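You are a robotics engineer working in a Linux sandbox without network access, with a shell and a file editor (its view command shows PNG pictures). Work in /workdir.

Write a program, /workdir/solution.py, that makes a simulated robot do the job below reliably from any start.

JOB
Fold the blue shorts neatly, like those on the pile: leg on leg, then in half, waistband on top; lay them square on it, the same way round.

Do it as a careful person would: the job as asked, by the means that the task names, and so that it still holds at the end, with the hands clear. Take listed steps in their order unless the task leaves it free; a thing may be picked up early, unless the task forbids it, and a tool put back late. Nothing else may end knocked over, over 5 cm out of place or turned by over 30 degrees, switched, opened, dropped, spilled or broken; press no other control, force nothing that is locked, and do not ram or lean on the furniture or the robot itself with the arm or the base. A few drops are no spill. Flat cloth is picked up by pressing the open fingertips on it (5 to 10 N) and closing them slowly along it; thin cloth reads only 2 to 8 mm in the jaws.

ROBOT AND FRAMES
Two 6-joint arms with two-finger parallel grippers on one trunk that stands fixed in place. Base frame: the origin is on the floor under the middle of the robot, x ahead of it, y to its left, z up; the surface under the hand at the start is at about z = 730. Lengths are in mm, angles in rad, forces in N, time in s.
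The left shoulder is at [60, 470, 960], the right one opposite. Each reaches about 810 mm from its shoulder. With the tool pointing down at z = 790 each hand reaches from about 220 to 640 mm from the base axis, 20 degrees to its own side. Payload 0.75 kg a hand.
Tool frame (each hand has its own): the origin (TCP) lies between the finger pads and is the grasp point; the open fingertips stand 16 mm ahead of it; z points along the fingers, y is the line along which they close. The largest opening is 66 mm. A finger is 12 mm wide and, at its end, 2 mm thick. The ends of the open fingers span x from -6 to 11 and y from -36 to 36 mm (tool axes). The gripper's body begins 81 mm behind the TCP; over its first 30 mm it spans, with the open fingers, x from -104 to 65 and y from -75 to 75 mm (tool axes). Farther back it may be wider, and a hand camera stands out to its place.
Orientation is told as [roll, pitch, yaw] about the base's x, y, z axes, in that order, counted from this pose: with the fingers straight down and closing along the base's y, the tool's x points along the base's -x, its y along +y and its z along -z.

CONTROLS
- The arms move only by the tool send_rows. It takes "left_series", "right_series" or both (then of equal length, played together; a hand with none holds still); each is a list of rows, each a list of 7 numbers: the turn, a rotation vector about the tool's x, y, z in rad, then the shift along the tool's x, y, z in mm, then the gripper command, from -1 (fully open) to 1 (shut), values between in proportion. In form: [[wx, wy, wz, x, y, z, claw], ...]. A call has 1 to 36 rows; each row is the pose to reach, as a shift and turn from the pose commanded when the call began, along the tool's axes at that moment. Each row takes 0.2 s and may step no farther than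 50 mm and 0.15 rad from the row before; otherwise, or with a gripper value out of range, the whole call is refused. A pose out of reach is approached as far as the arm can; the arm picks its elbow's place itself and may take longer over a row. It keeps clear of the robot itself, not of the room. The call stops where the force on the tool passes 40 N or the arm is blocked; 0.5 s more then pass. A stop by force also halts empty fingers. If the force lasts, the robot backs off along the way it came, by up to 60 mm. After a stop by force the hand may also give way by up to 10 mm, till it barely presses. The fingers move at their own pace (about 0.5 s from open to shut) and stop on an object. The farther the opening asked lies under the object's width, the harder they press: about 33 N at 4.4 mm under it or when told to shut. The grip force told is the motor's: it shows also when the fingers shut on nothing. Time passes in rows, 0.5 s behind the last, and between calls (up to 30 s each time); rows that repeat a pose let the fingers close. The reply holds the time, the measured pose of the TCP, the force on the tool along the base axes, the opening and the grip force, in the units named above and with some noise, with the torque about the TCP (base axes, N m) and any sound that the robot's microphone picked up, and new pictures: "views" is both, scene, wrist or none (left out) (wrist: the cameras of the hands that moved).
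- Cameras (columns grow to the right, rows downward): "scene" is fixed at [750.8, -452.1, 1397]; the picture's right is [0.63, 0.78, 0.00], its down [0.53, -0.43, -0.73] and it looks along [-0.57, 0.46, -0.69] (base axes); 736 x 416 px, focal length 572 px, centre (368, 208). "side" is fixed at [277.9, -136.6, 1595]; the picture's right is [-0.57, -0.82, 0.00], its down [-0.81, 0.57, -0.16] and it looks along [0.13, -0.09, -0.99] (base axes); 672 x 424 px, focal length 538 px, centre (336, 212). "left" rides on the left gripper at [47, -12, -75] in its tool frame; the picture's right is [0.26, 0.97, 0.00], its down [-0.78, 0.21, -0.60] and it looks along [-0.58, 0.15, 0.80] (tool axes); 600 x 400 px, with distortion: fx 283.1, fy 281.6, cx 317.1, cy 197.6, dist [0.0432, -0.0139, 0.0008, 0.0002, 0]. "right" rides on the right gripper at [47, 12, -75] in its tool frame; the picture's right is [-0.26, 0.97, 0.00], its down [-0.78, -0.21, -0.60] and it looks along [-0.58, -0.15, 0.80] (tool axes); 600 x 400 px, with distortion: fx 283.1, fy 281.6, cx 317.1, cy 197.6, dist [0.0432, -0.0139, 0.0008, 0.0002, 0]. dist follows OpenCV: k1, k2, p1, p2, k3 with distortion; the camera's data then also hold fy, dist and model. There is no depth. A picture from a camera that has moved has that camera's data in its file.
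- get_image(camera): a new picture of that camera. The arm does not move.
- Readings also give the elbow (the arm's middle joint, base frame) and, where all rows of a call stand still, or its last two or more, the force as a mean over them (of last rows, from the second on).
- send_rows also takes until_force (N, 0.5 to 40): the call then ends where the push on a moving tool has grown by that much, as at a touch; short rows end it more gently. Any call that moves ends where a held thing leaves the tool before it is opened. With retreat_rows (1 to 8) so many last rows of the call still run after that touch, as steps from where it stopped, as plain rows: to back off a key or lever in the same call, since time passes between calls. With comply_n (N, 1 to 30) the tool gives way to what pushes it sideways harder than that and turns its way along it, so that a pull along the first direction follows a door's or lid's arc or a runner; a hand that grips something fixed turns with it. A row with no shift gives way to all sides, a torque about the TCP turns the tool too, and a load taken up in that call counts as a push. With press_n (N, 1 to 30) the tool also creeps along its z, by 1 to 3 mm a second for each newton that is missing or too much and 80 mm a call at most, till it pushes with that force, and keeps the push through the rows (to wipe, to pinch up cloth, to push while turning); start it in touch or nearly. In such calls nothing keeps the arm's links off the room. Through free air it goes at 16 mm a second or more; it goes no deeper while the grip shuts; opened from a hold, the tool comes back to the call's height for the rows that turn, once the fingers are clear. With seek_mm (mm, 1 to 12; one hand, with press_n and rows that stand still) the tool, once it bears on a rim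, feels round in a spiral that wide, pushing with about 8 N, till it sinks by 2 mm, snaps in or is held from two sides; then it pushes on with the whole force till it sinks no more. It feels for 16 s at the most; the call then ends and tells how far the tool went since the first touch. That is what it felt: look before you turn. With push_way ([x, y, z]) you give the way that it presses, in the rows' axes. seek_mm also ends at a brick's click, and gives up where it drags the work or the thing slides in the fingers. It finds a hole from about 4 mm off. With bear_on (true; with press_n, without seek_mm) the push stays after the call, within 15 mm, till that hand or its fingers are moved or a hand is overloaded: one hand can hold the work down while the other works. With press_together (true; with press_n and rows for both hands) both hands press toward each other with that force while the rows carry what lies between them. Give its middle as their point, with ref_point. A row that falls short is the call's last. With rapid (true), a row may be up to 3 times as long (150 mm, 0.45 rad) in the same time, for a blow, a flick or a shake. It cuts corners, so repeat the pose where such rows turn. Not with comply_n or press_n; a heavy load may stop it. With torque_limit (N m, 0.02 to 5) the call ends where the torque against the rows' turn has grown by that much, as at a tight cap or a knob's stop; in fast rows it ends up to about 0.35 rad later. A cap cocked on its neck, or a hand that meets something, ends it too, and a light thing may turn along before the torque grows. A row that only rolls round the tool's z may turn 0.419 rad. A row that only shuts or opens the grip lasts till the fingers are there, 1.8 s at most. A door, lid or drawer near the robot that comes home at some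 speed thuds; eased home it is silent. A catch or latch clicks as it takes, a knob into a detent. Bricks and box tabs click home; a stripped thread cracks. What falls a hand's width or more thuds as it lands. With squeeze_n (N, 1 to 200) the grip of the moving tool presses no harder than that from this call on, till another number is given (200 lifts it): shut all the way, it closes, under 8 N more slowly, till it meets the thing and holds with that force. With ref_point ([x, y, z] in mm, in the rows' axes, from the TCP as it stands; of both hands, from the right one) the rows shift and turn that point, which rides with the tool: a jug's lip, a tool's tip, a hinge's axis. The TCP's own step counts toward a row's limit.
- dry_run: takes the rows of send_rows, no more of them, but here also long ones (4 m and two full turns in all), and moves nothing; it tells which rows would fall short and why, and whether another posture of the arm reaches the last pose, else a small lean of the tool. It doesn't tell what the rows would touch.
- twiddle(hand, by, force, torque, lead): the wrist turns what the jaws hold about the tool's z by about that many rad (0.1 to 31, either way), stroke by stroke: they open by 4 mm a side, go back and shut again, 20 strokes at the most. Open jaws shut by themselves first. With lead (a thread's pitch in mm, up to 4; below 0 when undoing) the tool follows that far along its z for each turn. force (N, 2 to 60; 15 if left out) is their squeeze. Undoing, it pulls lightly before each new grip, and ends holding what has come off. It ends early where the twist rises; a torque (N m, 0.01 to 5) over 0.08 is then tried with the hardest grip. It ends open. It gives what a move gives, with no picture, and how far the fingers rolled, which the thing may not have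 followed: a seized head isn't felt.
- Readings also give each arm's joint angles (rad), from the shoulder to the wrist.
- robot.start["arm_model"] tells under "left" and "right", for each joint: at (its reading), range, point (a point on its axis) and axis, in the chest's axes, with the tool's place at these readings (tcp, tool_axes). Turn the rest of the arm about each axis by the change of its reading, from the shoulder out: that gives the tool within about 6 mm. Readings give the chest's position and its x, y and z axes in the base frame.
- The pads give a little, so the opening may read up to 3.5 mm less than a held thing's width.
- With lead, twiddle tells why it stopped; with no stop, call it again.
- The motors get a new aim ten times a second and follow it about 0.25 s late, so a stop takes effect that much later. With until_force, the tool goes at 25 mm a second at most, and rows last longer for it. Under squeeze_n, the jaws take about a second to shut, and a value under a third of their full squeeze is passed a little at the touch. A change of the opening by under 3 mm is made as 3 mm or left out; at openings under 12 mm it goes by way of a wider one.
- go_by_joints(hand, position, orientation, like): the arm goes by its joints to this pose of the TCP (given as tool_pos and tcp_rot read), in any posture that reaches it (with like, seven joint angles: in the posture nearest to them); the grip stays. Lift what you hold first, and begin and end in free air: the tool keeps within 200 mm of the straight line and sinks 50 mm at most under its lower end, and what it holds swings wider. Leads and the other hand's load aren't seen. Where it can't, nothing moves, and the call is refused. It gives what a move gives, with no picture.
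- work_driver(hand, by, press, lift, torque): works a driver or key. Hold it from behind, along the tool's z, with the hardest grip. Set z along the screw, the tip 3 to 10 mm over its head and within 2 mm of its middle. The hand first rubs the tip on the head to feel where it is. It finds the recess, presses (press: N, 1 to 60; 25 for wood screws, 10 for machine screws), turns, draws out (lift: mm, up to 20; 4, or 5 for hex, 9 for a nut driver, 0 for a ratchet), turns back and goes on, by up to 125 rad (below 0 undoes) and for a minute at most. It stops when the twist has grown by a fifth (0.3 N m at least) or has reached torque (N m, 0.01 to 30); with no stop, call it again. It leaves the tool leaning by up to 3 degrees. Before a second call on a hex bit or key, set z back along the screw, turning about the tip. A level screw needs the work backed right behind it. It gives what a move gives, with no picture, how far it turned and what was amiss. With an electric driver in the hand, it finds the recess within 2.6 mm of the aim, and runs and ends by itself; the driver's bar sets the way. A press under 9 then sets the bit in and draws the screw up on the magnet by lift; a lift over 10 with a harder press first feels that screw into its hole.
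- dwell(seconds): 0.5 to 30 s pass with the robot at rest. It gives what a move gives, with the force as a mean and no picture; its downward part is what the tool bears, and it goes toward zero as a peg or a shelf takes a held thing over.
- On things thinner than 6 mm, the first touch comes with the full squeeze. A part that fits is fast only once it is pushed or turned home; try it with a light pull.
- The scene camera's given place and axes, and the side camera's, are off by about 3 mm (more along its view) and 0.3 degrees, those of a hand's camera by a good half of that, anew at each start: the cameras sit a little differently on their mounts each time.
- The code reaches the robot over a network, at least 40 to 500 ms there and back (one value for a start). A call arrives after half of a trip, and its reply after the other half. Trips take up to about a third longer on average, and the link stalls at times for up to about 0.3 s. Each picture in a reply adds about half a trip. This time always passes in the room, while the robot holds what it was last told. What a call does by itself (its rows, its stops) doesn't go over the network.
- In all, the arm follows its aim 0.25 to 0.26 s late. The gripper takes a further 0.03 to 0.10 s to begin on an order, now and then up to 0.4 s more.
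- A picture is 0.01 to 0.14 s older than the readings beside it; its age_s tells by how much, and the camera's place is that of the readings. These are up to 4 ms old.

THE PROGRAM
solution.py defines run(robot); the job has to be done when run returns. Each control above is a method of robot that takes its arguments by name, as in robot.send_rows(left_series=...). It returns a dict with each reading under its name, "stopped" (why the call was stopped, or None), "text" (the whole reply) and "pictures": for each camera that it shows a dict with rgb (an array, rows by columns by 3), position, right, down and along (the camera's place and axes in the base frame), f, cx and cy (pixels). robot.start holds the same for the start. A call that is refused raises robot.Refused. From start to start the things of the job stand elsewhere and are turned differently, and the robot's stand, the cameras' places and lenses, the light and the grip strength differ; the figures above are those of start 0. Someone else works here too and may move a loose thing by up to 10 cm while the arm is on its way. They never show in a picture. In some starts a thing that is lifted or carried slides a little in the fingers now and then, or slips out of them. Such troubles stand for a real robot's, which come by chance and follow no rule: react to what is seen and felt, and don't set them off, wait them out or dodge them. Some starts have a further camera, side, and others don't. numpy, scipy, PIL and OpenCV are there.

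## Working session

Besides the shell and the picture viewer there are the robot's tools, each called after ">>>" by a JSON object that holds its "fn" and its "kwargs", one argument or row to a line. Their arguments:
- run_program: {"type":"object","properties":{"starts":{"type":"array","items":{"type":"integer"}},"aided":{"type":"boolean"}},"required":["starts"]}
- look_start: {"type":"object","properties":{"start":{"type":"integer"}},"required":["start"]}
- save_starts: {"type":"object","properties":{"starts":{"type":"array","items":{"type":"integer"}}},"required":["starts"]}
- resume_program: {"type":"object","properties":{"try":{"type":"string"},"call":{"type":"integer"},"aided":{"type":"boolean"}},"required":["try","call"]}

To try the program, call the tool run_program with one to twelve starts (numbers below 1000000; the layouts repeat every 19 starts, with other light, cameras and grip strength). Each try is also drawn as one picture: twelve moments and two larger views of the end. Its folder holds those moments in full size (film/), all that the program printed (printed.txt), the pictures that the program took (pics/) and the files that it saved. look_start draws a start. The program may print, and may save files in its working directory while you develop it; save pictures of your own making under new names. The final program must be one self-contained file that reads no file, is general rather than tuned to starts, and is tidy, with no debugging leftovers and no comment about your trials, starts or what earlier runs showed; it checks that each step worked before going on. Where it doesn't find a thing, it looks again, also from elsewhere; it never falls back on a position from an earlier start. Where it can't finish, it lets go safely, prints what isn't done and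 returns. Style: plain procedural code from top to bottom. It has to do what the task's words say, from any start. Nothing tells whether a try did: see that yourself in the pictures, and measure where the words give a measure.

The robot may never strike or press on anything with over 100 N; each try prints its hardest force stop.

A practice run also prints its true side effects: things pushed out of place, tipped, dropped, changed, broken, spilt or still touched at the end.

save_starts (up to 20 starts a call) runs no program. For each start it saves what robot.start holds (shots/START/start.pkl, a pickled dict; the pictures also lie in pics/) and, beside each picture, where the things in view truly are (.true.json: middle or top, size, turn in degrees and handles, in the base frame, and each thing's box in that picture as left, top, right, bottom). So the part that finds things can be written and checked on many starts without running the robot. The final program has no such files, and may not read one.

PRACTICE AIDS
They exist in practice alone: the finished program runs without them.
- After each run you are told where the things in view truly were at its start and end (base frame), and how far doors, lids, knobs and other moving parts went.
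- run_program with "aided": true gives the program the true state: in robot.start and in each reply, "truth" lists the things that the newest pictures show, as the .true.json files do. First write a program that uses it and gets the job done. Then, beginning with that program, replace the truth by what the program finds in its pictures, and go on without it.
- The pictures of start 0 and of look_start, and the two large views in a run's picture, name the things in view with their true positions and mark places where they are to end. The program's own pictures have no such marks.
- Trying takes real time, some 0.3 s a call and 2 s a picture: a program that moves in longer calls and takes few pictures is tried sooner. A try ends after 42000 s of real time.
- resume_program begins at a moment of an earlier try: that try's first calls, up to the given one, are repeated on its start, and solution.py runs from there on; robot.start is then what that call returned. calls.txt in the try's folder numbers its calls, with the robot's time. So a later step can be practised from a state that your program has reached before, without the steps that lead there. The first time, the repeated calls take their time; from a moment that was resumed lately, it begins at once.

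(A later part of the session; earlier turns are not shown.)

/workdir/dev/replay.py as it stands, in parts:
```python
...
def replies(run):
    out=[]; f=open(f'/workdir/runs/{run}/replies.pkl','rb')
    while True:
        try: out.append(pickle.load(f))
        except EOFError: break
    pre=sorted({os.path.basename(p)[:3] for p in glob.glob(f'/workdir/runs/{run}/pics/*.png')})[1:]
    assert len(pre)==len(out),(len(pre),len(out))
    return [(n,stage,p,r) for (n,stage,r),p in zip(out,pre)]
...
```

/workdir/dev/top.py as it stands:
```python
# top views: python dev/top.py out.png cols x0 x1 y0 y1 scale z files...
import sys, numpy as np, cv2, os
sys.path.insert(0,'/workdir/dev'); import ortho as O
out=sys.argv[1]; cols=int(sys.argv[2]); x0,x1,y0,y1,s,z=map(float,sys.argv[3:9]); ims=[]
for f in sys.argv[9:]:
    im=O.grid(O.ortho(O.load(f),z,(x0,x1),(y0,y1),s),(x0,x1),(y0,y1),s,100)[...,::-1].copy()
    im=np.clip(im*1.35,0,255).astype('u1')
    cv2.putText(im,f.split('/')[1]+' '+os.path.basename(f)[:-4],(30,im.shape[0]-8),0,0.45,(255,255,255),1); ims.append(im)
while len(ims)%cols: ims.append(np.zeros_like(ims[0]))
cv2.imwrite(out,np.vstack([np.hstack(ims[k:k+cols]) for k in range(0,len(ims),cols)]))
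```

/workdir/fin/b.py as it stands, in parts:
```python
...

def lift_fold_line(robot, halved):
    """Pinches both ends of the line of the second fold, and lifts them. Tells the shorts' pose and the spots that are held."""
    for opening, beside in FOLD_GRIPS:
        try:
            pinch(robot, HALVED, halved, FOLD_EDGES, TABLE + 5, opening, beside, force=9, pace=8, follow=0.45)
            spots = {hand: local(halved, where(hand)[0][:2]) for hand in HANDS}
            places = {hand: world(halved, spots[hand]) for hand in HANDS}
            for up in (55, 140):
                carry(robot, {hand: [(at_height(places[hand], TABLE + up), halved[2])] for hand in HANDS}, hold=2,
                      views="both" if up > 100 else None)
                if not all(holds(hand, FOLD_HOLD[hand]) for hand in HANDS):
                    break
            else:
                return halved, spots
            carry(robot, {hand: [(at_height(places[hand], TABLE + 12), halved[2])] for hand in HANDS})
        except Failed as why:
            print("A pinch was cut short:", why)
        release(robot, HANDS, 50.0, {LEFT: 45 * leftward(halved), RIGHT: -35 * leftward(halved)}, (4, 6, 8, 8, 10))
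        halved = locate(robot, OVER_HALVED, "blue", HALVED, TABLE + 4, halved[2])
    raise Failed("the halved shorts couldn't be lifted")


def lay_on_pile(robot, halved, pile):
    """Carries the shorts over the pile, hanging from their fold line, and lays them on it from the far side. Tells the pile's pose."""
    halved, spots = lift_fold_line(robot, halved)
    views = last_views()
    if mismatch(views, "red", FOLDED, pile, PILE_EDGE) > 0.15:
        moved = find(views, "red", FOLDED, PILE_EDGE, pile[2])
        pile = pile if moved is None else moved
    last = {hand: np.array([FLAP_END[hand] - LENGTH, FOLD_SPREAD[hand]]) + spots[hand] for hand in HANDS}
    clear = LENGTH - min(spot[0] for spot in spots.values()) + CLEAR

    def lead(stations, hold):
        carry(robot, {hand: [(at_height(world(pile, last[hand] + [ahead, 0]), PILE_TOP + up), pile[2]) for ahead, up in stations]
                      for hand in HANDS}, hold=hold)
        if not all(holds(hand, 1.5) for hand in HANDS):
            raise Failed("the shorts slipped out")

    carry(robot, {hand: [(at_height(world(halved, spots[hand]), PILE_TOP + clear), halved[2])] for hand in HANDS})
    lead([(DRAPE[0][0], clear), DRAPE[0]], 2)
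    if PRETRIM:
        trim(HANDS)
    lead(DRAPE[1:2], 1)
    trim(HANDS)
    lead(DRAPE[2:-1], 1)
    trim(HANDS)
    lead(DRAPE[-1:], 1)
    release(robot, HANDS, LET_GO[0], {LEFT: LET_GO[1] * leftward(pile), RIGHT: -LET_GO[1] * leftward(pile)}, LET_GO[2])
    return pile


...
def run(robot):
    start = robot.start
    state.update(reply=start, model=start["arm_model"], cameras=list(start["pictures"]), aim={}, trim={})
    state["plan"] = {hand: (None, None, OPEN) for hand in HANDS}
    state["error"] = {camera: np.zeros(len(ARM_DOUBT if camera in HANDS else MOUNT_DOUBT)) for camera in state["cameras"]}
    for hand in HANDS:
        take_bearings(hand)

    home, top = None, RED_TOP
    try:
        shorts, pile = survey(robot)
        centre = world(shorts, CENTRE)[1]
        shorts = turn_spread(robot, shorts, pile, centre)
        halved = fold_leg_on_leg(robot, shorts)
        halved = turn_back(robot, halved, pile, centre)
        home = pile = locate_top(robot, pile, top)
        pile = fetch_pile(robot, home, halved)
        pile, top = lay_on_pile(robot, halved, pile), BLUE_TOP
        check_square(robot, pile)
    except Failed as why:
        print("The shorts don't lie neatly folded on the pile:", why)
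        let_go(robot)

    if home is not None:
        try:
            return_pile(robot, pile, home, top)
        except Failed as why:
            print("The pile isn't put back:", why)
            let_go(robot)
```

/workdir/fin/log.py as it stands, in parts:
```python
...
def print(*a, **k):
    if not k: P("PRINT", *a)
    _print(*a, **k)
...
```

```bash
cd /workdir; cat > dev/tops.sh <<'EOF'
#!/bin/bash
# top views of the laid packets of a run: dev/tops.sh 026 starts...
r=$1; shift; fs=""
for k in "$@"; do
f=$(python - <<PY
import sys,glob; sys.path.insert(0,'/workdir/dev'); import replay as R
run='${r}_start$k'
c=[p for n,stage,p,x in R.replies(run) if stage=='laid' and 'side' in x['pictures']]
print(f'runs/{run}/pics/{c[-1]}_side.png' if c else '')
PY
); fs="$fs $f"; done
python dev/top.py pics/t.png 3 180 620 -450 30 0.9 775 $fs
EOF
chmod +x dev/tops.sh; dev/tops.sh 026 12 9 0 7 2 5; for k in 12 9 0 7 2 5; do echo == $k; awk '/KEEP back/,0' runs/026_start$k/log.txt | grep -E "^(SEEN|PILE|STROKE|PUSHED|TIPS|OVER|NECK|PRINT|offset)|T folded" | cut -c1-170; done
```

```text
== 12
PILE red [ 452.9 -581.8] -1.0
      T folded red  [424.0, -368.0, 754.0] 21.0
      T folded grey [414.0, -364.0, 738.0] 17.0
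      T folded red  [424.0, -368.0, 754.0] 20.0
STROKE side -1 from [ 452.9 -581.8] -1.0 to [ 426. -367.] 17.8
PILE red [ 421.6 -363.9] 19.7
      T folded grey [393.0, -221.0, 738.0] 4.0
      T folded red  [398.0, -214.0, 754.0] 7.0
STROKE side -1 from [ 421.6 -363.9] 19.7 to [ 403.7 -213.9] 3.1
PILE red [ 397.3 -210.5] 6.0
PUSHED from [ 316.7 -420.8   -1. ] goal [255.  -61.9   3.4] got [242.5 -67.4   6. ]
offset left [ -2.1 -18.8]
offset right [-6.2  4.7]
TIPS {'left': array([228.6, -51.9]), 'right': array([ 243.4, -237.5])} [3.6, 8.4]
OVER [('near', 5), ('near', 10), ('far', -9), ('far', -3), ('left', -8), ('left', 1), ('right', -7), ('right', 6)]
SEEN PACKET [242.5 -67.4   6. ] corners [[159.0, -310.0], [211.0, -309.0], [259.0, -194.0], [276.0, -192.0]]
NECK [[256.  -3.]]
PILE blue [ 390.5 -212.1] 6.6
      T folded red  [432.0, -436.0, 754.0] 13.0
      T folded grey [428.0, -439.0, 738.0] 11.0
STROKE side 1 from [ 397.3 -210.5] 6.0 to [ 434.1 -431.6] 13.7
PILE blue [ 425.3 -434.7] 13.6
      T folded red  [451.0, -585.0, 754.0] 2.0
      T folded grey [443.0, -594.0, 738.0] 0.0
STROKE side 1 from [ 431.9 -432.3] 13.1 to [ 451.3 -581.5] 1.7
PILE blue [ 442.1 -582.5] 1.9
PUSHED from [242.5 -67.4   6. ] goal [ 316.7 -420.8   -1. ] got [ 306.5 -426.1    1.3]
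== 9
PILE red [ 410.5 -458.9] 2.5
      T folded grey [394.0, -324.0, 738.0] 7.0
      T folded red  [399.0, -321.0, 754.0] 10.0
STROKE side -1 from [ 410.5 -458.9] 2.5 to [ 406.3 -316. ] 8.4
PILE red [ 402.6 -317.3] 10.2
      T folded grey [385.0, -229.0, 738.0] 3.0
      T folded red  [392.0, -222.0, 754.0] 6.0
STROKE side -1 from [ 402.6 -317.3] 10.2 to [ 400.9 -220.6] 4.9
PILE red [ 394.5 -218.3] 6.1
PUSHED from [ 264.7 -306.7    2.5] goal [249.7 -75.2   5.4] got [239.6 -75.4   6.1]
offset left [-7.5 -9. ]
offset right [-2.3 15.5]
TIPS {'left': array([230.1, -42.3]), 'right': array([ 240.7, -230.2])} [4.4, 8.9]
OVER [('near', 2), ('near', 16), ('far', -6), ('far', -8), ('left', 17), ('left', 15), ('right', -28), ('right', -13)]
SEEN PACKET [239.6 -75.4   6.1] corners [[146.0, -294.0], [185.0, -296.0], [260.0, -176.0], [263.0, -181.0]]
NECK [[257.   9.]]
PRINT The shorts don't lie neatly folded on the pile: the shorts' right edge lies 28 mm off the pile's
PILE blue [ 383.7 -201.4] 5.0
      T folded red  [399.0, -360.0, 754.0] 7.0
      T folded grey [393.0, -364.0, 738.0] 4.0
STROKE side 1 from [ 394.5 -218.3] 6.1 to [ 406.2 -362.5] 6.7
PILE blue [ 390.1 -337.1] 5.6
      T folded red  [407.0, -466.0, 754.0] 3.0
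      T folded grey [400.0, -473.0, 738.0] 1.0
STROKE side 1 from [ 401.  -353.9] 6.7 to [ 409.8 -458.9] 2.4
PILE blue [ 398.6 -444.5] 1.8
PUSHED from [239.6 -75.4   6.1] goal [ 264.7 -306.7    2.5] got [ 261.6 -310.7    2.9]
== 0
PILE red [ 495.  -614.6] 3.6
      T folded red  [439.0, -387.0, 754.0] 26.0
      T folded grey [425.0, -380.0, 738.0] 22.0
      T folded red  [438.0, -386.0, 754.0] 25.0
      T folded grey [424.0, -380.0, 738.0] 22.0
STROKE side -1 from [ 495.  -614.6] 3.6 to [ 447.9 -382.4] 22.6
PILE red [ 439.1 -385.7] 25.1
      T folded grey [392.0, -219.0, 738.0] 7.0
      T folded red  [396.0, -213.0, 754.0] 9.0
STROKE side -1 from [ 439.1 -385.7] 25.1 to [ 407.  -218.4] 5.2
PILE red [ 396.9 -212.3] 9.3
PUSHED from [ 346.3 -465.1    3.6] goal [255.  -68.    4.3] got [234.  -78.4   9.3]
offset left [ -6.1 -17.2]
offset right [-7.7  7.7]
TIPS {'left': array([230.7, -50. ]), 'right': array([ 241.6, -238.4])} [3.6, 6.5]
      T folded red  [395.0, -213.0, 754.0] 9.0
      T folded grey [392.0, -218.0, 738.0] 7.0
OVER [('near', -10), ('near', 6), ('far', 16), ('far', -3), ('left', 9), ('left', -4), ('right', -22), ('right', -8)]
SEEN PACKET [234.  -78.4   9.3] corners [[179.0, -299.0], [207.0, -299.0], [270.0, -203.0], [267.0, -207.0]]
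NECK [[290. -15.]]
PILE blue [ 395.5 -208.1] 2.7
      T folded red  [461.0, -448.0, 754.0] 20.0
      T folded grey [449.0, -442.0, 738.0] 18.0
STROKE side 1 from [ 396.9 -212.3] 9.3 to [ 460.2 -450.1] 20.0
PILE blue [ 461.9 -444.1] 14.4
      T folded grey [482.0, -616.0, 738.0] 4.0
      T folded red  [491.0, -620.0, 754.0] 4.0
STROKE side 1 from [ 464.  -447.9] 20.9 to [ 494.1 -612.4] 3.8
PILE blue [ 493.  -615.3] -2.1
PUSHED from [234.  -78.4   9.3] goal [ 346.3 -465.1    3.6] got [ 343.  -472.5    4.5]
== 7
PILE red [ 410.5 -565.3] -9.9
      T folded red  [413.0, -369.0, 754.0] 12.0
      T folded grey [409.0, -369.0, 738.0] 9.0
STROKE side -1 from [ 410.5 -565.3] -9.9 to [ 415.4 -368.1] 10.9
PILE red [ 407.7 -363.1] 12.1
      T folded red  [408.0, -225.0, 754.0] 5.0
      T folded grey [403.0, -231.0, 738.0] 3.0
STROKE side -1 from [ 407.7 -363.1] 12.1 to [ 402.7 -222. ] 3.5
PILE red [ 402.4 -219.3] 4.9
PUSHED from [ 300.7 -385.3   -9.9] goal [255.  -71.1   3.4] got [250.4 -73.3   4.9]
offset left [-20.7  -7.9]
offset right [0.2 8.2]
TIPS {'left': array([232.9, -45.8]), 'right': array([ 243.5, -234.5])} [8.5, 8.1]
OVER [('near', -12), ('near', 17), ('far', 9), ('far', -7), ('left', 13), ('left', 1), ('right', -22), ('right', 8)]
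SEEN PACKET [250.4 -73.3   4.9] corners [[160.0, -320.0], [184.0, -312.0], [274.0, -194.0], [270.0, -205.0]]
NECK [[291. -12.]]
PILE blue [ 396.  -210.9] -1.5
      T folded red  [422.0, -426.0, 754.0] 6.0
      T folded grey [416.0, -431.0, 738.0] 3.0
      T folded grey [417.0, -431.0, 738.0] 3.0
STROKE side 1 from [ 402.4 -219.3] 4.9 to [ 420.8 -426.1] 5.9
PILE blue [ 411.3 -413.5] -0.7
      T folded red  [410.0, -566.0, 754.0] -10.0
      T folded grey [406.0, -564.0, 738.0] -12.0
STROKE side 1 from [ 417.8 -421.9] 5.7 to [ 409.4 -564. ] -9.9
PILE blue [ 404.4 -549.1] -16.6
PUSHED from [250.4 -73.3   4.9] goal [ 300.7 -385.3   -9.9] got [ 299.7 -378.3  -10.2]
== 2
PILE red [ 380.4 -641.5] 0.0
      T folded red  [382.0, -380.0, 754.0] 8.0
      T folded grey [377.0, -384.0, 738.0] 5.0
STROKE side -1 from [ 380.4 -641.5] 0.0 to [ 385.4 -383.2] 5.9
PILE red [ 381.8 -378.7] 7.9
      T folded red  [379.0, -215.0, 754.0] 5.0
      T folded grey [373.0, -220.0, 738.0] 2.0
STROKE side -1 from [ 381.8 -378.7] 7.9 to [ 380.5 -209.7] 3.3
PILE red [ 377.5 -212.9] 5.0
PUSHED from [ 241.3 -483.1    0. ] goal [234.  -58.2   2.9] got [225.3 -67.    5. ]
offset left [  4.3 -13.6]
offset right [-2.2 -1. ]
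TIPS {'left': array([231.2, -47. ]), 'right': array([ 239.6, -247.8])} [6.7, 6.3]
OVER [('near', 3), ('near', -3), ('far', -5), ('far', -7), ('left', -4), ('left', -13), ('right', -6), ('right', 0)]
SEEN PACKET [225.3 -67.    5. ] corners [[195.0, -301.0], [221.0, -300.0], [231.0, -213.0], [274.0, -197.0]]
NECK [[262. -24.]]
PILE blue [ 377.2 -214.2] 6.7
      T folded grey [372.0, -477.0, 738.0] -2.0
      T folded red  [380.0, -472.0, 754.0] 0.0
STROKE side 1 from [ 377.5 -212.9] 5.0 to [ 381.8 -469.8] 2.0
PILE blue [ 381.  -469.7] 3.3
      T folded grey [367.0, -642.0, 738.0] -3.0
      T folded red  [377.0, -643.0, 754.0] -1.0
      T folded red  [376.0, -643.0, 754.0] -1.0
STROKE side 1 from [ 381.4 -468.4] 1.6 to [ 380.2 -641.4] 0.4
PILE blue [ 368.1 -645.2] -0.5
PUSHED from [225.3 -67.    5. ] goal [ 241.3 -483.1    0. ] got [ 235.8 -480.2   -2.2]
== 5
PILE red [ 381.8 -550.3] -1.2
      T folded red  [389.0, -352.0, 754.0] 7.0
      T folded grey [383.0, -356.0, 738.0] 4.0
      T folded red  [389.0, -351.0, 754.0] 7.0
STROKE side -1 from [ 381.8 -550.3] -1.2 to [ 388.1 -350.6] 5.6
PILE red [ 387.3 -348.3] 6.6
      T folded red  [389.0, -221.0, 754.0] 5.0
      T folded grey [382.0, -227.0, 738.0] 2.0
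STROKE side -1 from [ 387.3 -348.3] 6.6 to [ 385.1 -215.7] 3.9
PILE red [ 388.5 -217.3] 4.4
PUSHED from [ 246.2 -388.9   -1.2] goal [234.  -68.7   4.6] got [237.6 -70.    4.4]
offset left [ -5.3 -15.1]
offset right [2.1 7.6]
TIPS {'left': array([232.3, -49.2]), 'right': array([ 237.8, -239.2])} [7.0, 6.8]
OVER [('near', -8), ('near', 9), ('far', -20), ('far', -10), ('left', -1), ('left', 8), ('right', -9), ('right', 12)]
SEEN PACKET [237.6 -70.    4.4] corners [[171.0, -323.0], [191.0, -323.0], [240.0, -181.0], [270.0, -188.0]]
NECK [[245.   4.]]
PILE blue [ 376.  -218.4] 9.1
      T folded red  [390.0, -421.0, 754.0] 1.0
      T folded grey [382.0, -430.0, 738.0] -2.0
STROKE side 1 from [ 388.5 -217.3] 4.4 to [ 386.7 -416.7] -0.1
PILE blue [ 376.  -416.5] 5.1
      T folded red  [384.0, -555.0, 754.0] 0.0
      T folded grey [376.0, -563.0, 738.0] -3.0
STROKE side 1 from [ 388.5 -416.3] 0.4 to [ 381.9 -550.2] -1.4
PILE blue [ 368.7 -548.6] 2.8
PUSHED from [237.6 -70.    4.4] goal [ 246.2 -388.9   -1.2] got [ 247.4 -386.    -1.8]
```

View /workdir/pics/t.png

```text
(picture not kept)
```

```bash
cd /workdir; for k in 12 9 0 7 2 5; do echo == $k; grep -E "SEEN BACK" runs/026_start$k/log.txt; awk '/KEEP fetched/,/KEEP laid/' runs/026_start$k/log.txt | grep -v -E "KEEP|mismatch|T folded|settle" | sed 's/lift_fold_line//; s/lay_on_pile//; s/real=[0-9]*//; s/T blue shorts//' | cut -c1-230; done
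```

```text
== 12
SEEN BACK [236.1 288.    0.5] corners [[3.0, -311.0], [4.0, -320.0], [467.0, -196.0], [478.0, -193.0]]
[61] hover<pinch<<lay t=130.9  | l [461 279 760] d=[1 3 2] tilt=5 roll=-4.7 Fz=2.5 w=45.0/0 | r [473   9 752] d=[  5 -13  -6] tilt=41 roll=3.1 Fz=3.7 w=46.0/0
offset left [ -2.1 -18.8]
offset right [-6.2  4.7]
[64] touch<pinch<<lay t=136.6  | l [461 258 734] d=[ 0  1 -5] tilt=5 roll=-5.1 Fz=12.3 w=45.2/1 | r [473  35 737] d=[ 5  8 12] tilt=47 roll=5.5 Fz=5.0 w=45.4/0
       [[243, -23, 743], [243, -32, 732], [705, 96, 733], [716, 99, 749]] neck [702 287 740] top 756.0
[65] shut<pinch<<lay_ t=138.8  | l [465 238 735] d=[ 4  2 -4] tilt=6 roll=-5.6 Fz=9.7 w=3.6/33 | r [482  53 738] d=[13  5 12] tilt=47 roll=6.1 Fz=13.8 w=8.6/21
       [[260, -23, 742], [259, -33, 732], [705, 97, 734], [715, 100, 749]] neck [704 288 738] top 767.0
[66] < t=140.8  | l [456 243 766] d=[ -9   4 -19] tilt=2 roll=0.8 Fz=-4.4 w=3.6/33 | r [480  61 782] d=[-2  8 -3] tilt=23 roll=18.0 Fz=-0.9 w=8.4/20
       [[293, -29, 743], [274, -35, 732], [704, 103, 734], [712, 108, 750]] neck [696 297 739] top 816.0
[67] < t=142.5  | l [460 241 850] d=[ -6   2 -20] tilt=2 roll=0.9 Fz=-5.5 w=3.6/33 | r [477  59 842] d=[ -5   6 -28] tilt=23 roll=17.7 Fz=-4.1 w=8.4/21
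       [[336, -28, 742], [316, -33, 732], [673, 111, 734], [678, 115, 748]] neck [655 304 736] top 878.0
TIPS {'left': array([228.6, -51.9]), 'right': array([ 243.4, -237.5])} [3.6, 8.4]
[68]  t=144.5  | l [ 464  237 1020] d=[ -2  -1 -21] tilt=2 roll=0.9 Fz=-5.5 w=3.6/33 | r [ 481   68 1009] d=[ -1  15 -32] tilt=37 roll=27.1 Fz=-4.9 w=8.4/20
       [[430, 9, 841], [467, 11, 803], [515, 110, 783], [534, 111, 788]] neck [493 292 806] top 1049.0
[69] lead< t=147.8  | l [ 499  -85 1010] d=[-6 -2 -4] tilt=47 roll=-36.0 Fz=-4.9 w=3.4/33 | r [ 525 -259 1006] d=[-4 17 -8] tilt=2 roll=1.3 Fz=3.1 w=8.2/20
       [[489, -338, 864], [542, -338, 820], [553, -219, 770], [579, -209, 781]] neck [520 -36 788] top 1046.0
[70] lead< t=149.2  | l [475 -87 933] d=[0 0 1] tilt=36 roll=-29.1 Fz=-2.5 w=3.4/33 | r [ 496 -279  933] d=[-2  0  1] tilt=0 roll=0.1 Fz=0.3 w=8.2/20
       [[463, -350, 788], [510, -342, 745], [535, -226, 763], [583, -202, 738]] neck [497 -42 761] top 972.0
[71] lead< t=151.5  | l [ 331 -101  795] d=[ 3  1 -2] tilt=13 roll=-12.3 Fz=0.5 w=3.4/33 | r [ 351 -297  804] d=[ 0 -3  7] tilt=1 roll=-1.1 Fz=-1.9 w=8.2/19
       [[440, -356, 764], [504, -345, 750], [527, -228, 763], [572, -209, 749]] neck [496 -40 766] top 843.0
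[72] lead< t=152.8  | l [ 288 -108  778] d=[ 4 -1  0] tilt=10 roll=-9.3 Fz=1.8 w=3.4/33 | r [ 309 -299  781] d=[2 0 3] tilt=1 roll=-0.3 Fz=-2.3 w=8.2/20
       [[432, -359, 764], [485, -353, 764], [520, -233, 764], [541, -231, 778]] neck [497 -45 771] top 821.0
[73] release< t=155.1  | l [274 -56 837] d=[ -5   1 -26] tilt=7 roll=-6.7 Fz=-3.5 w=55.5/0 | r [ 306 -347  863] d=[-6  3  0] tilt=1 roll=0.6 Fz=-4.8 w=55.9/0
       [[433, -359, 764], [485, -353, 764], [520, -233, 764], [537, -229, 781]] neck [497 -44 769] top 804.0
== 9
SEEN BACK [228.3 274.    2.5] corners [[0.0, -310.0], [-2.0, -315.0], [460.0, -190.0], [471.0, -190.0]]
[62] hover<pinch<<lay t=126.5  | l [452 271 759] d=[-1  1  1] tilt=5 roll=-4.5 Fz=3.1 w=46.0/0 | r [460  15 748] d=[-10  -1 -10] tilt=32 roll=9.1 Fz=3.3 w=44.9/0
offset left [-7.5 -9. ]
offset right [-2.3 15.5]
[65] touch<pinch<<lay t=131.6  | l [455 262 733] d=[ 2  1 -6] tilt=5 roll=-5.1 Fz=14.1 w=46.3/1 | r [473  36 738] d=[4 5 9] tilt=36 roll=5.5 Fz=6.7 w=44.4/0
       [[242, -35, 742], [240, -41, 732], [696, 104, 734], [707, 105, 749]] neck [693 293 741] top 756.0
[66] shut<pinch<<lay_ t=133.2  | l [460 242 734] d=[ 6  1 -5] tilt=6 roll=-5.7 Fz=11.1 w=4.5/25 | r [479  55 738] d=[11  2 10] tilt=36 roll=6.0 Fz=10.9 w=9.8/24
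       [[254, -33, 741], [249, -37, 732], [696, 105, 734], [705, 108, 750]] neck [689 298 740] top 762.0
[67] < t=134.8  | l [453 244 764] d=[ -7   3 -21] tilt=2 roll=0.4 Fz=-4.7 w=4.4/25 | r [477  54 766] d=[ -2  -1 -19] tilt=21 roll=14.7 Fz=-2.3 w=8.9/21
       [[267, -37, 743], [254, -38, 732], [694, 112, 734], [702, 115, 750]] neck [680 304 739] top 793.0
[68] < t=136.4  | l [453 243 848] d=[ -7   1 -22] tilt=2 roll=0.4 Fz=-5.4 w=4.4/25 | r [479  56 847] d=[  0   1 -23] tilt=22 roll=16.1 Fz=-3.8 w=8.9/21
       [[324, -34, 742], [311, -37, 732], [658, 119, 734], [665, 123, 748]] neck [636 310 737] top 874.0
TIPS {'left': array([230.1, -42.3]), 'right': array([ 240.7, -230.2])} [4.4, 8.9]
[69]  t=138.4  | l [ 458  235 1017] d=[ -2  -6 -23] tilt=3 roll=0.3 Fz=-5.4 w=4.4/24 | r [ 482   64 1016] d=[  4   9 -24] tilt=36 roll=25.6 Fz=-5.4 w=8.2/20
       [[426, -4, 837], [457, -3, 811], [517, 107, 786], [547, 104, 796]] neck [516 286 815] top 1044.0
[70] lead< t=141.6  | l [ 500  -84 1013] d=[-3 -3 -1] tilt=46 roll=-34.2 Fz=-1.7 w=4.4/25 | r [ 527 -266 1007] d=[ 5 11 -7] tilt=2 roll=-1.7 Fz=3.5 w=8.1/20
       [[499, -342, 851], [521, -342, 818], [553, -195, 779], [583, -189, 788]] neck [524 -19 813] top 1036.0
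[71] lead< t=143.0  | l [475 -87 935] d=[ 2 -2  3] tilt=36 roll=-29.0 Fz=1.6 w=4.4/25 | r [ 490 -279  934] d=[-3  1  2] tilt=1 roll=-0.0 Fz=0.4 w=8.2/20
       [[452, -347, 774], [489, -343, 749], [545, -192, 740], [583, -190, 736]] neck [475 -39 747] top 962.0
[72] lead< t=145.2  | l [ 326 -103  791] d=[ 0 -2 -6] tilt=12 roll=-11.9 Fz=0.3 w=4.4/24 | r [ 346 -300  807] d=[ 1 -4 10] tilt=1 roll=-0.1 Fz=-2.6 w=8.2/20
       [[435, -353, 764], [491, -346, 759], [546, -199, 750], [565, -207, 759]] neck [482 -35 749] top 838.0
[73] lead< t=146.4  | l [ 285 -107  780] d=[ 4 -2  2] tilt=9 roll=-9.0 Fz=2.4 w=4.4/25 | r [ 303 -301  783] d=[ 2 -1  5] tilt=1 roll=-0.1 Fz=-0.4 w=8.2/20
       [[432, -355, 764], [471, -353, 767], [525, -222, 764], [534, -232, 780]] neck [489 -42 766] top 814.0
[74] release< t=148.6  | l [270 -51 834] d=[ -6   5 -29] tilt=6 roll=-5.9 Fz=-5.2 w=55.8/0 | r [ 302 -351  861] d=[-3 -1 -2] tilt=0 roll=-0.1 Fz=-4.5 w=56.2/0
       [[416, -352, 764], [455, -350, 768], [517, -223, 765], [520, -228, 783]] neck [494 -39 760] top 795.0
== 0
SEEN BACK [222.5 281.6   1.5] corners [[-4.0, -307.0], [-1.0, -315.0], [470.0, -197.0], [474.0, -197.0]]
[63] hover<pinch<<lay t=151.3  | l [446 275 756] d=[-1  2 -2] tilt=5 roll=-4.5 Fz=2.8 w=47.5/0 | r [453  30 759] d=[-6 10  1] tilt=38 roll=7.3 Fz=2.6 w=46.1/0
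       [[226, -25, 746], [230, -33, 732], [697, 97, 734], [701, 97, 748]] neck [694 286 740] top 756.0
offset left [ -6.1 -17.2]
offset right [-7.7  7.7]
       [[226, -25, 746], [230, -33, 732], [697, 97, 734], [701, 97, 748]] neck [694 286 740] top 759.0
[66] touch<pinch<<lay t=157.5  | l [449 258 734] d=[ 2  1 -5] tilt=5 roll=-5.1 Fz=12.9 w=47.5/1 | r [462  32 734] d=[3 5 6] tilt=36 roll=5.1 Fz=9.6 w=46.1/0
       [[227, -25, 746], [230, -33, 732], [697, 97, 734], [700, 97, 749]] neck [694 286 740] top 756.0
[67] shut<pinch<<lay_ t=159.3  | l [454 238 736] d=[ 7  2 -3] tilt=5 roll=-5.4 Fz=11.2 w=4.0/33 | r [470  50 735] d=[11  1  7] tilt=36 roll=5.4 Fz=10.6 w=7.6/20
       [[240, -24, 744], [241, -29, 732], [696, 98, 734], [699, 99, 749]] neck [693 290 739] top 762.0
[68] < t=161.1  | l [446 242 766] d=[ -9   4 -19] tilt=2 roll=1.1 Fz=-4.4 w=4.0/33 | r [471  40 755] d=[  1 -10 -30] tilt=18 roll=12.7 Fz=-3.9 w=6.5/17
       [[247, -30, 744], [243, -33, 732], [696, 108, 734], [699, 110, 749]] neck [682 300 739] top 792.0
[69] < t=163.0  | l [448 239 850] d=[ -6   1 -20] tilt=2 roll=1.1 Fz=-5.8 w=3.6/33 | r [474  42 838] d=[  3  -8 -32] tilt=20 roll=14.2 Fz=-3.8 w=6.5/17
       [[297, -28, 741], [292, -31, 732], [659, 109, 734], [662, 111, 746]] neck [642 300 738] top 876.0
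TIPS {'left': array([230.7, -50. ]), 'right': array([ 241.6, -238.4])} [3.6, 6.5]
[70]  t=165.7  | l [ 454  234 1019] d=[  0  -3 -20] tilt=3 roll=1.1 Fz=-5.1 w=3.6/33 | r [ 479   52 1012] d=[  9   2 -28] tilt=34 roll=24.0 Fz=2.7 w=6.5/16
       [[416, -5, 820], [459, 0, 800], [515, 90, 784], [564, 93, 812]] neck [520 271 806] top 1044.0
[71] lead< t=169.2  | l [ 490  -78 1010] d=[-9 -1 -4] tilt=44 roll=-35.1 Fz=-4.0 w=4.0/33 | r [ 542 -272 1009] d=[12 -1 -5] tilt=3 roll=-2.7 Fz=2.9 w=6.5/16
       [[520, -340, 836], [538, -339, 809], [558, -224, 778], [600, -209, 796]] neck [544 -39 795] top 1041.0
[72] lead< t=170.8  | l [474 -84 931] d=[ 4 -2 -1] tilt=34 roll=-28.6 Fz=-2.2 w=4.0/33 | r [ 501 -282  927] d=[ 1 -6 -5] tilt=1 roll=-0.5 Fz=0.4 w=6.5/16
       [[482, -340, 758], [528, -326, 732], [556, -221, 731], [580, -213, 735]] neck [520 -36 741] top 958.0
[73] lead< t=173.3  | l [ 325 -107  798] d=[ 2 -1  1] tilt=14 roll=-13.2 Fz=1.4 w=4.0/33 | r [ 357 -302  805] d=[ 2 -1  8] tilt=1 roll=1.1 Fz=-2.3 w=6.5/17
       [[485, -341, 762], [519, -333, 742], [562, -220, 731], [579, -221, 746]] neck [527 -37 747] top 836.0
[74] lead< t=174.7  | l [ 288 -112  781] d=[9 1 3] tilt=11 roll=-10.5 Fz=3.8 w=3.6/33 | r [ 309 -305  782] d=[0 2 4] tilt=1 roll=0.6 Fz=-4.1 w=6.5/16
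       [[469, -346, 764], [498, -343, 764], [542, -235, 762], [545, -241, 779]] neck [523 -47 774] top 813.0
[75] release< t=177.2  | l [266 -59 833] d=[ -5   5 -30] tilt=8 roll=-7.4 Fz=-3.7 w=55.8/0 | r [ 312 -358  865] d=[-6 -1  2] tilt=0 roll=-0.3 Fz=-4.2 w=56.2/0
       [[459, -345, 764], [487, -340, 770], [533, -235, 765], [531, -239, 780]] neck [523 -46 775] top 796.0
== 7
SEEN BACK [232.6 278.8   0.5] corners [[3.0, -319.0], [9.0, -317.0], [481.0, -191.0], [482.0, -198.0]]
[62] hover<pinch<<lay t=137.4  | l [440 263 755] d=[-16  -4  -3] tilt=7 roll=-6.4 Fz=1.9 w=45.8/0 | r [465   7 756] d=[ 0 -6 -2] tilt=34 roll=3.0 Fz=2.4 w=47.8/0
offset left [-20.7  -7.9]
offset right [0.2 8.2]
[65] touch<pinch<<lay t=143.7  | l [459 255 731] d=[ 3 -4 -8] tilt=5 roll=-5.4 Fz=6.2 w=45.5/0 | r [470  29 738] d=[5 8 9] tilt=35 roll=5.7 Fz=4.9 w=44.9/0
       [[238, -39, 744], [244, -37, 732], [715, 92, 733], [716, 85, 744]] neck [709 277 747] top 757.0
[66] touch<pinch<<lay t=145.0  | r [470  28 738] d=[5 7 9] tilt=35 roll=5.7 Fz=6.6 w=44.9/0
[67] shut<pinch<<lay_ t=146.7  | l [466 235 732] d=[ 9 -3 -7] tilt=6 roll=-5.6 Fz=11.7 w=8.7/19 | r [478  46 738] d=[13  4  9] tilt=35 roll=6.1 Fz=11.2 w=8.5/13
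       [[258, -40, 743], [263, -39, 732], [714, 92, 733], [716, 85, 745]] neck [710 278 745] top 767.0
[68] < t=148.4  | l [467 237 767] d=[  1   2 -18] tilt=2 roll=1.6 Fz=-4.1 w=8.5/18 | r [477  46 765] d=[ -1  -1 -20] tilt=20 roll=15.5 Fz=-2.3 w=8.3/12
       [[264, -41, 742], [268, -38, 732], [714, 92, 733], [716, 85, 745]] neck [710 279 744] top 797.0
[69] < t=150.2  | l [470 238 850] d=[  4   3 -20] tilt=2 roll=2.4 Fz=-5.9 w=8.5/18 | r [477  45 838] d=[ -1  -1 -32] tilt=21 roll=16.3 Fz=-4.0 w=8.1/11
       [[313, -39, 741], [315, -35, 732], [678, 101, 733], [679, 95, 744]] neck [670 287 740] top 878.0
TIPS {'left': array([232.9, -45.8]), 'right': array([ 243.5, -234.5])} [8.5, 8.1]
[70]  t=152.3  | l [ 479  236 1017] d=[ 13   1 -20] tilt=3 roll=2.5 Fz=-4.0 w=8.5/18 | r [ 484   52 1002] d=[  6   6 -35] tilt=35 roll=25.6 Fz=-4.2 w=8.1/11
       [[431, -21, 814], [468, 0, 796], [517, 116, 778], [541, 101, 791]] neck [553 284 825] top 1045.0
[71] lead< t=155.7  | l [ 527 -100  999] d=[ 10 -12 -15] tilt=52 roll=-37.0 Fz=1.4 w=7.6/15 | r [ 534 -278 1008] d=[ 2  6 -6] tilt=2 roll=0.6 Fz=2.9 w=7.8/11
       [[503, -384, 848], [524, -373, 829], [554, -241, 770], [584, -248, 788]] neck [571 -62 788] top 1043.0
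[72] lead< t=157.3  | l [490 -89 934] d=[3 2 2] tilt=39 roll=-29.9 Fz=-1.3 w=7.8/16 | r [ 504 -289  926] d=[ 1 -2 -6] tilt=1 roll=0.1 Fz=0.5 w=8.1/12
       [[470, -377, 763], [513, -362, 742], [564, -231, 732], [582, -231, 736]] neck [542 -47 736] top 961.0
[73] lead< t=159.7  | l [350 -98 802] d=[10  5  5] tilt=15 roll=-12.9 Fz=0.9 w=7.8/16 | r [ 357 -301  805] d=[ 2 -1  8] tilt=1 roll=0.2 Fz=-1.6 w=7.8/11
       [[471, -378, 764], [506, -363, 745], [569, -230, 732], [582, -239, 740]] neck [555 -49 746] top 841.0
[74] lead< t=161.0  | l [ 304 -105  779] d=[10  2  1] tilt=10 roll=-9.6 Fz=2.2 w=7.8/16 | r [ 309 -303  781] d=[-1  0  3] tilt=0 roll=-0.2 Fz=-3.0 w=7.8/10
       [[452, -382, 764], [474, -373, 765], [549, -246, 763], [549, -261, 773]] neck [543 -65 778] top 816.0
[75] release< t=163.3  | l [288 -49 838] d=[ -2   8 -25] tilt=8 roll=-7.1 Fz=-3.8 w=56.1/0 | r [ 309 -353  859] d=[-5  0 -4] tilt=1 roll=-0.6 Fz=-4.6 w=56.4/0
       [[437, -378, 765], [460, -368, 767], [540, -243, 764], [537, -254, 776]] neck [541 -60 777] top 795.0
== 2
SEEN BACK [235.7 291.8   0.1] corners [[-3.0, -314.0], [-3.0, -315.0], [463.0, -197.0], [478.0, -186.0]]
[62] hover<pinch<<lay t=127.8  | l [455 283 757] d=[-5  5 -1] tilt=5 roll=-4.5 Fz=3.1 w=44.9/0 | r [472  10 751] d=[  6 -14  -7] tilt=30 roll=4.2 Fz=2.4 w=45.6/0
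offset left [  4.3 -13.6]
offset right [-2.2 -1. ]
[64] touch<pinch<<lay t=131.7  | l [462 265 734] d=[ 3  0 -6] tilt=5 roll=-5.3 Fz=16.5 w=45.2/0 | r [469  25 736] d=[3 2 6] tilt=34 roll=8.6 Fz=4.8 w=45.2/0
       [[233, -22, 745], [233, -23, 732], [699, 95, 733], [714, 106, 747]] neck [695 289 736] top 757.0
[65] touch<pinch<<lay t=132.9  | r [470  26 736] d=[4 3 7] tilt=34 roll=8.8 Fz=7.4 w=45.6/0
[66] shut<pinch<<lay_ t=134.4  | l [467 245 735] d=[ 7  1 -4] tilt=6 roll=-5.5 Fz=9.7 w=6.7/15 | r [476  44 735] d=[9 0 5] tilt=34 roll=9.1 Fz=8.8 w=6.4/20
       [[243, -18, 746], [242, -24, 732], [699, 95, 733], [714, 106, 746]] neck [697 289 736] top 758.0
[67] < t=136.1  | l [461 248 766] d=[ -6   3 -19] tilt=2 roll=0.7 Fz=-4.5 w=6.7/15 | r [469  41 765] d=[ -6  -4 -20] tilt=19 roll=14.4 Fz=-3.1 w=6.3/20
       [[243, -19, 746], [241, -25, 732], [697, 94, 734], [710, 103, 748]] neck [697 288 736] top 789.0
[68] < t=137.7  | l [462 246 850] d=[ -5   1 -20] tilt=2 roll=0.9 Fz=-5.0 w=6.7/15 | r [472  45 843] d=[ -4   1 -27] tilt=21 roll=15.8 Fz=-4.3 w=6.3/20
       [[304, -19, 745], [299, -25, 732], [660, 93, 734], [673, 103, 748]] neck [659 287 732] top 871.0
TIPS {'left': array([231.2, -47. ]), 'right': array([ 239.6, -247.8])} [6.7, 6.3]
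[69]  t=139.5  | l [ 466  243 1018] d=[ -1  -2 -21] tilt=2 roll=0.9 Fz=-4.2 w=6.7/15 | r [ 478   54 1011] d=[  2  10 -28] tilt=35 roll=25.1 Fz=-4.8 w=6.3/20
       [[451, 15, 808], [470, 17, 794], [499, 80, 789], [537, 98, 789]] neck [500 272 798] top 1038.0
[70] lead< t=142.7  | l [ 485  -85 1007] d=[-5 -2 -7] tilt=45 roll=-33.1 Fz=-3.9 w=6.4/14 | r [ 501 -280 1011] d=[-4 11 -3] tilt=3 roll=2.1 Fz=2.4 w=6.2/20
       [[498, -342, 826], [519, -343, 812], [509, -256, 781], [562, -228, 782]] neck [506 -63 786] top 1038.0
[71] lead< t=144.1  | l [461 -88 935] d=[ 1 -2  3] tilt=34 roll=-27.7 Fz=-1.1 w=6.4/14 | r [ 473 -296  935] d=[-2 -2  3] tilt=0 roll=-0.2 Fz=0.2 w=6.2/19
       [[459, -343, 756], [494, -340, 737], [500, -257, 765], [558, -227, 735]] neck [500 -65 763] top 963.0
[72] lead< t=146.3  | l [316 -97 794] d=[ 4  2 -3] tilt=10 roll=-9.7 Fz=0.0 w=6.2/13 | r [ 329 -310  805] d=[ 2 -3  8] tilt=1 roll=-0.6 Fz=-2.7 w=6.2/20
       [[461, -348, 762], [491, -346, 756], [497, -258, 764], [556, -228, 748]] neck [500 -65 763] top 834.0
[73] lead< t=147.7  | l [ 271 -102  779] d=[3 0 1] tilt=7 roll=-6.5 Fz=1.9 w=6.2/13 | r [ 284 -311  782] d=[ 2 -1  4] tilt=1 roll=-0.1 Fz=-2.0 w=6.2/20
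       [[446, -350, 767], [472, -347, 770], [475, -259, 765], [520, -242, 775]] neck [488 -68 765] top 811.0
[74] release< t=149.9  | l [260 -50 836] d=[ -3   3 -27] tilt=4 roll=-4.2 Fz=-3.1 w=55.6/0 | r [ 282 -357  863] d=[-4  3  0] tilt=1 roll=0.6 Fz=-4.5 w=55.4/0
       [[446, -350, 765], [471, -347, 767], [474, -259, 765], [515, -240, 776]] neck [488 -68 764] top 801.0
== 5
SEEN BACK [225.9 280.9   1.7] corners [[-1.0, -323.0], [5.0, -319.0], [467.0, -187.0], [476.0, -192.0]]
[62] hover<pinch<<lay t=152.5  | l [448 276 760] d=[-2  2  2] tilt=5 roll=-4.8 Fz=1.5 w=46.0/0 | r [461  14 761] d=[-2 -5  3] tilt=37 roll=4.0 Fz=2.6 w=45.5/0
offset left [ -5.3 -15.1]
offset right [2.1 7.6]
[64] touch<pinch<<lay t=157.0  | l [453 259 733] d=[ 2  0 -6] tilt=5 roll=-5.0 Fz=15.5 w=46.5/1 | r [466  31 742] d=[ 3  4 15] tilt=39 roll=5.6 Fz=6.1 w=45.0/0
       [[235, -42, 744], [241, -38, 732], [698, 108, 733], [706, 103, 745]] neck [690 294 746] top 757.0
[65] shut<pinch<<lay_ t=158.8  | l [460 239 736] d=[ 8  1 -3] tilt=6 roll=-5.6 Fz=12.3 w=8.5/33 | r [471  49 743] d=[ 8  1 15] tilt=39 roll=5.8 Fz=10.2 w=7.0/22
       [[245, -38, 745], [250, -35, 732], [697, 107, 732], [706, 103, 744]] neck [690 294 745] top 758.0
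[66] < t=160.9  | l [452 242 763] d=[ -7   4 -22] tilt=3 roll=0.6 Fz=-5.4 w=7.0/29 | r [467  45 772] d=[ -3  -4 -13] tilt=19 roll=14.4 Fz=-1.5 w=6.8/21
       [[261, -45, 744], [259, -38, 731], [697, 107, 733], [705, 103, 746]] neck [688 295 745] top 791.0
[67] < t=162.8  | l [455 239 846] d=[ -5   0 -24] tilt=3 roll=0.5 Fz=-4.2 w=7.0/29 | r [465  43 843] d=[ -5  -6 -27] tilt=20 roll=15.2 Fz=-5.0 w=6.8/21
       [[314, -56, 743], [311, -49, 732], [665, 107, 733], [670, 102, 746]] neck [649 294 740] top 865.0
TIPS {'left': array([232.3, -49.2]), 'right': array([ 237.8, -239.2])} [7.0, 6.8]
[68]  t=165.3  | l [ 458  234 1012] d=[ -2  -5 -26] tilt=3 roll=0.5 Fz=-4.2 w=7.0/28 | r [ 470   48 1008] d=[ -1  -1 -30] tilt=34 roll=24.7 Fz=-4.8 w=6.8/21
       [[409, -14, 819], [455, -16, 808], [480, 99, 768], [530, 92, 781]] neck [512 272 805] top 1031.0
[69] lead< t=168.7  | l [ 500  -91 1006] d=[-4 -1 -8] tilt=47 roll=-34.2 Fz=-4.3 w=6.5/28 | r [ 506 -285 1003] d=[ -6   4 -11] tilt=2 roll=0.9 Fz=1.6 w=6.5/21
       [[459, -357, 831], [494, -365, 820], [511, -222, 763], [575, -207, 781]] neck [521 -36 802] top 1030.0
[70] lead< t=170.4  | l [477 -93 931] d=[ 3  0 -1] tilt=37 roll=-29.6 Fz=-2.3 w=6.5/27 | r [ 481 -294  931] d=[-2 -3 -1] tilt=0 roll=-0.1 Fz=-0.8 w=6.5/21
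       [[444, -369, 764], [490, -366, 749], [508, -224, 764], [575, -204, 738]] neck [480 -41 753] top 955.0
[71] lead< t=172.9  | l [ 329 -107  796] d=[ 4 -2 -1] tilt=13 roll=-12.6 Fz=0.5 w=6.5/28 | r [ 339 -302  804] d=[4 0 7] tilt=1 roll=-0.1 Fz=-2.0 w=6.5/21
       [[452, -373, 762], [478, -372, 759], [507, -226, 764], [566, -212, 754]] neck [483 -40 760] top 832.0
[72] lead< t=174.4  | l [ 285 -112  780] d=[ 4 -4  2] tilt=10 roll=-9.4 Fz=2.4 w=6.5/28 | r [ 295 -306  781] d=[5 0 3] tilt=1 roll=-0.2 Fz=-1.7 w=6.5/21
       [[438, -378, 762], [456, -378, 766], [493, -233, 763], [527, -237, 776]] neck [482 -48 771] top 816.0
[73] release< t=176.9  | l [269 -53 835] d=[ -8   5 -28] tilt=7 roll=-6.3 Fz=-3.4 w=56.5/0 | r [ 288 -356  862] d=[-5  0 -1] tilt=1 roll=-0.5 Fz=-4.3 w=56.2/0
       [[433, -379, 761], [453, -377, 767], [491, -232, 763], [521, -237, 776]] neck [482 -47 770] top 812.0
```

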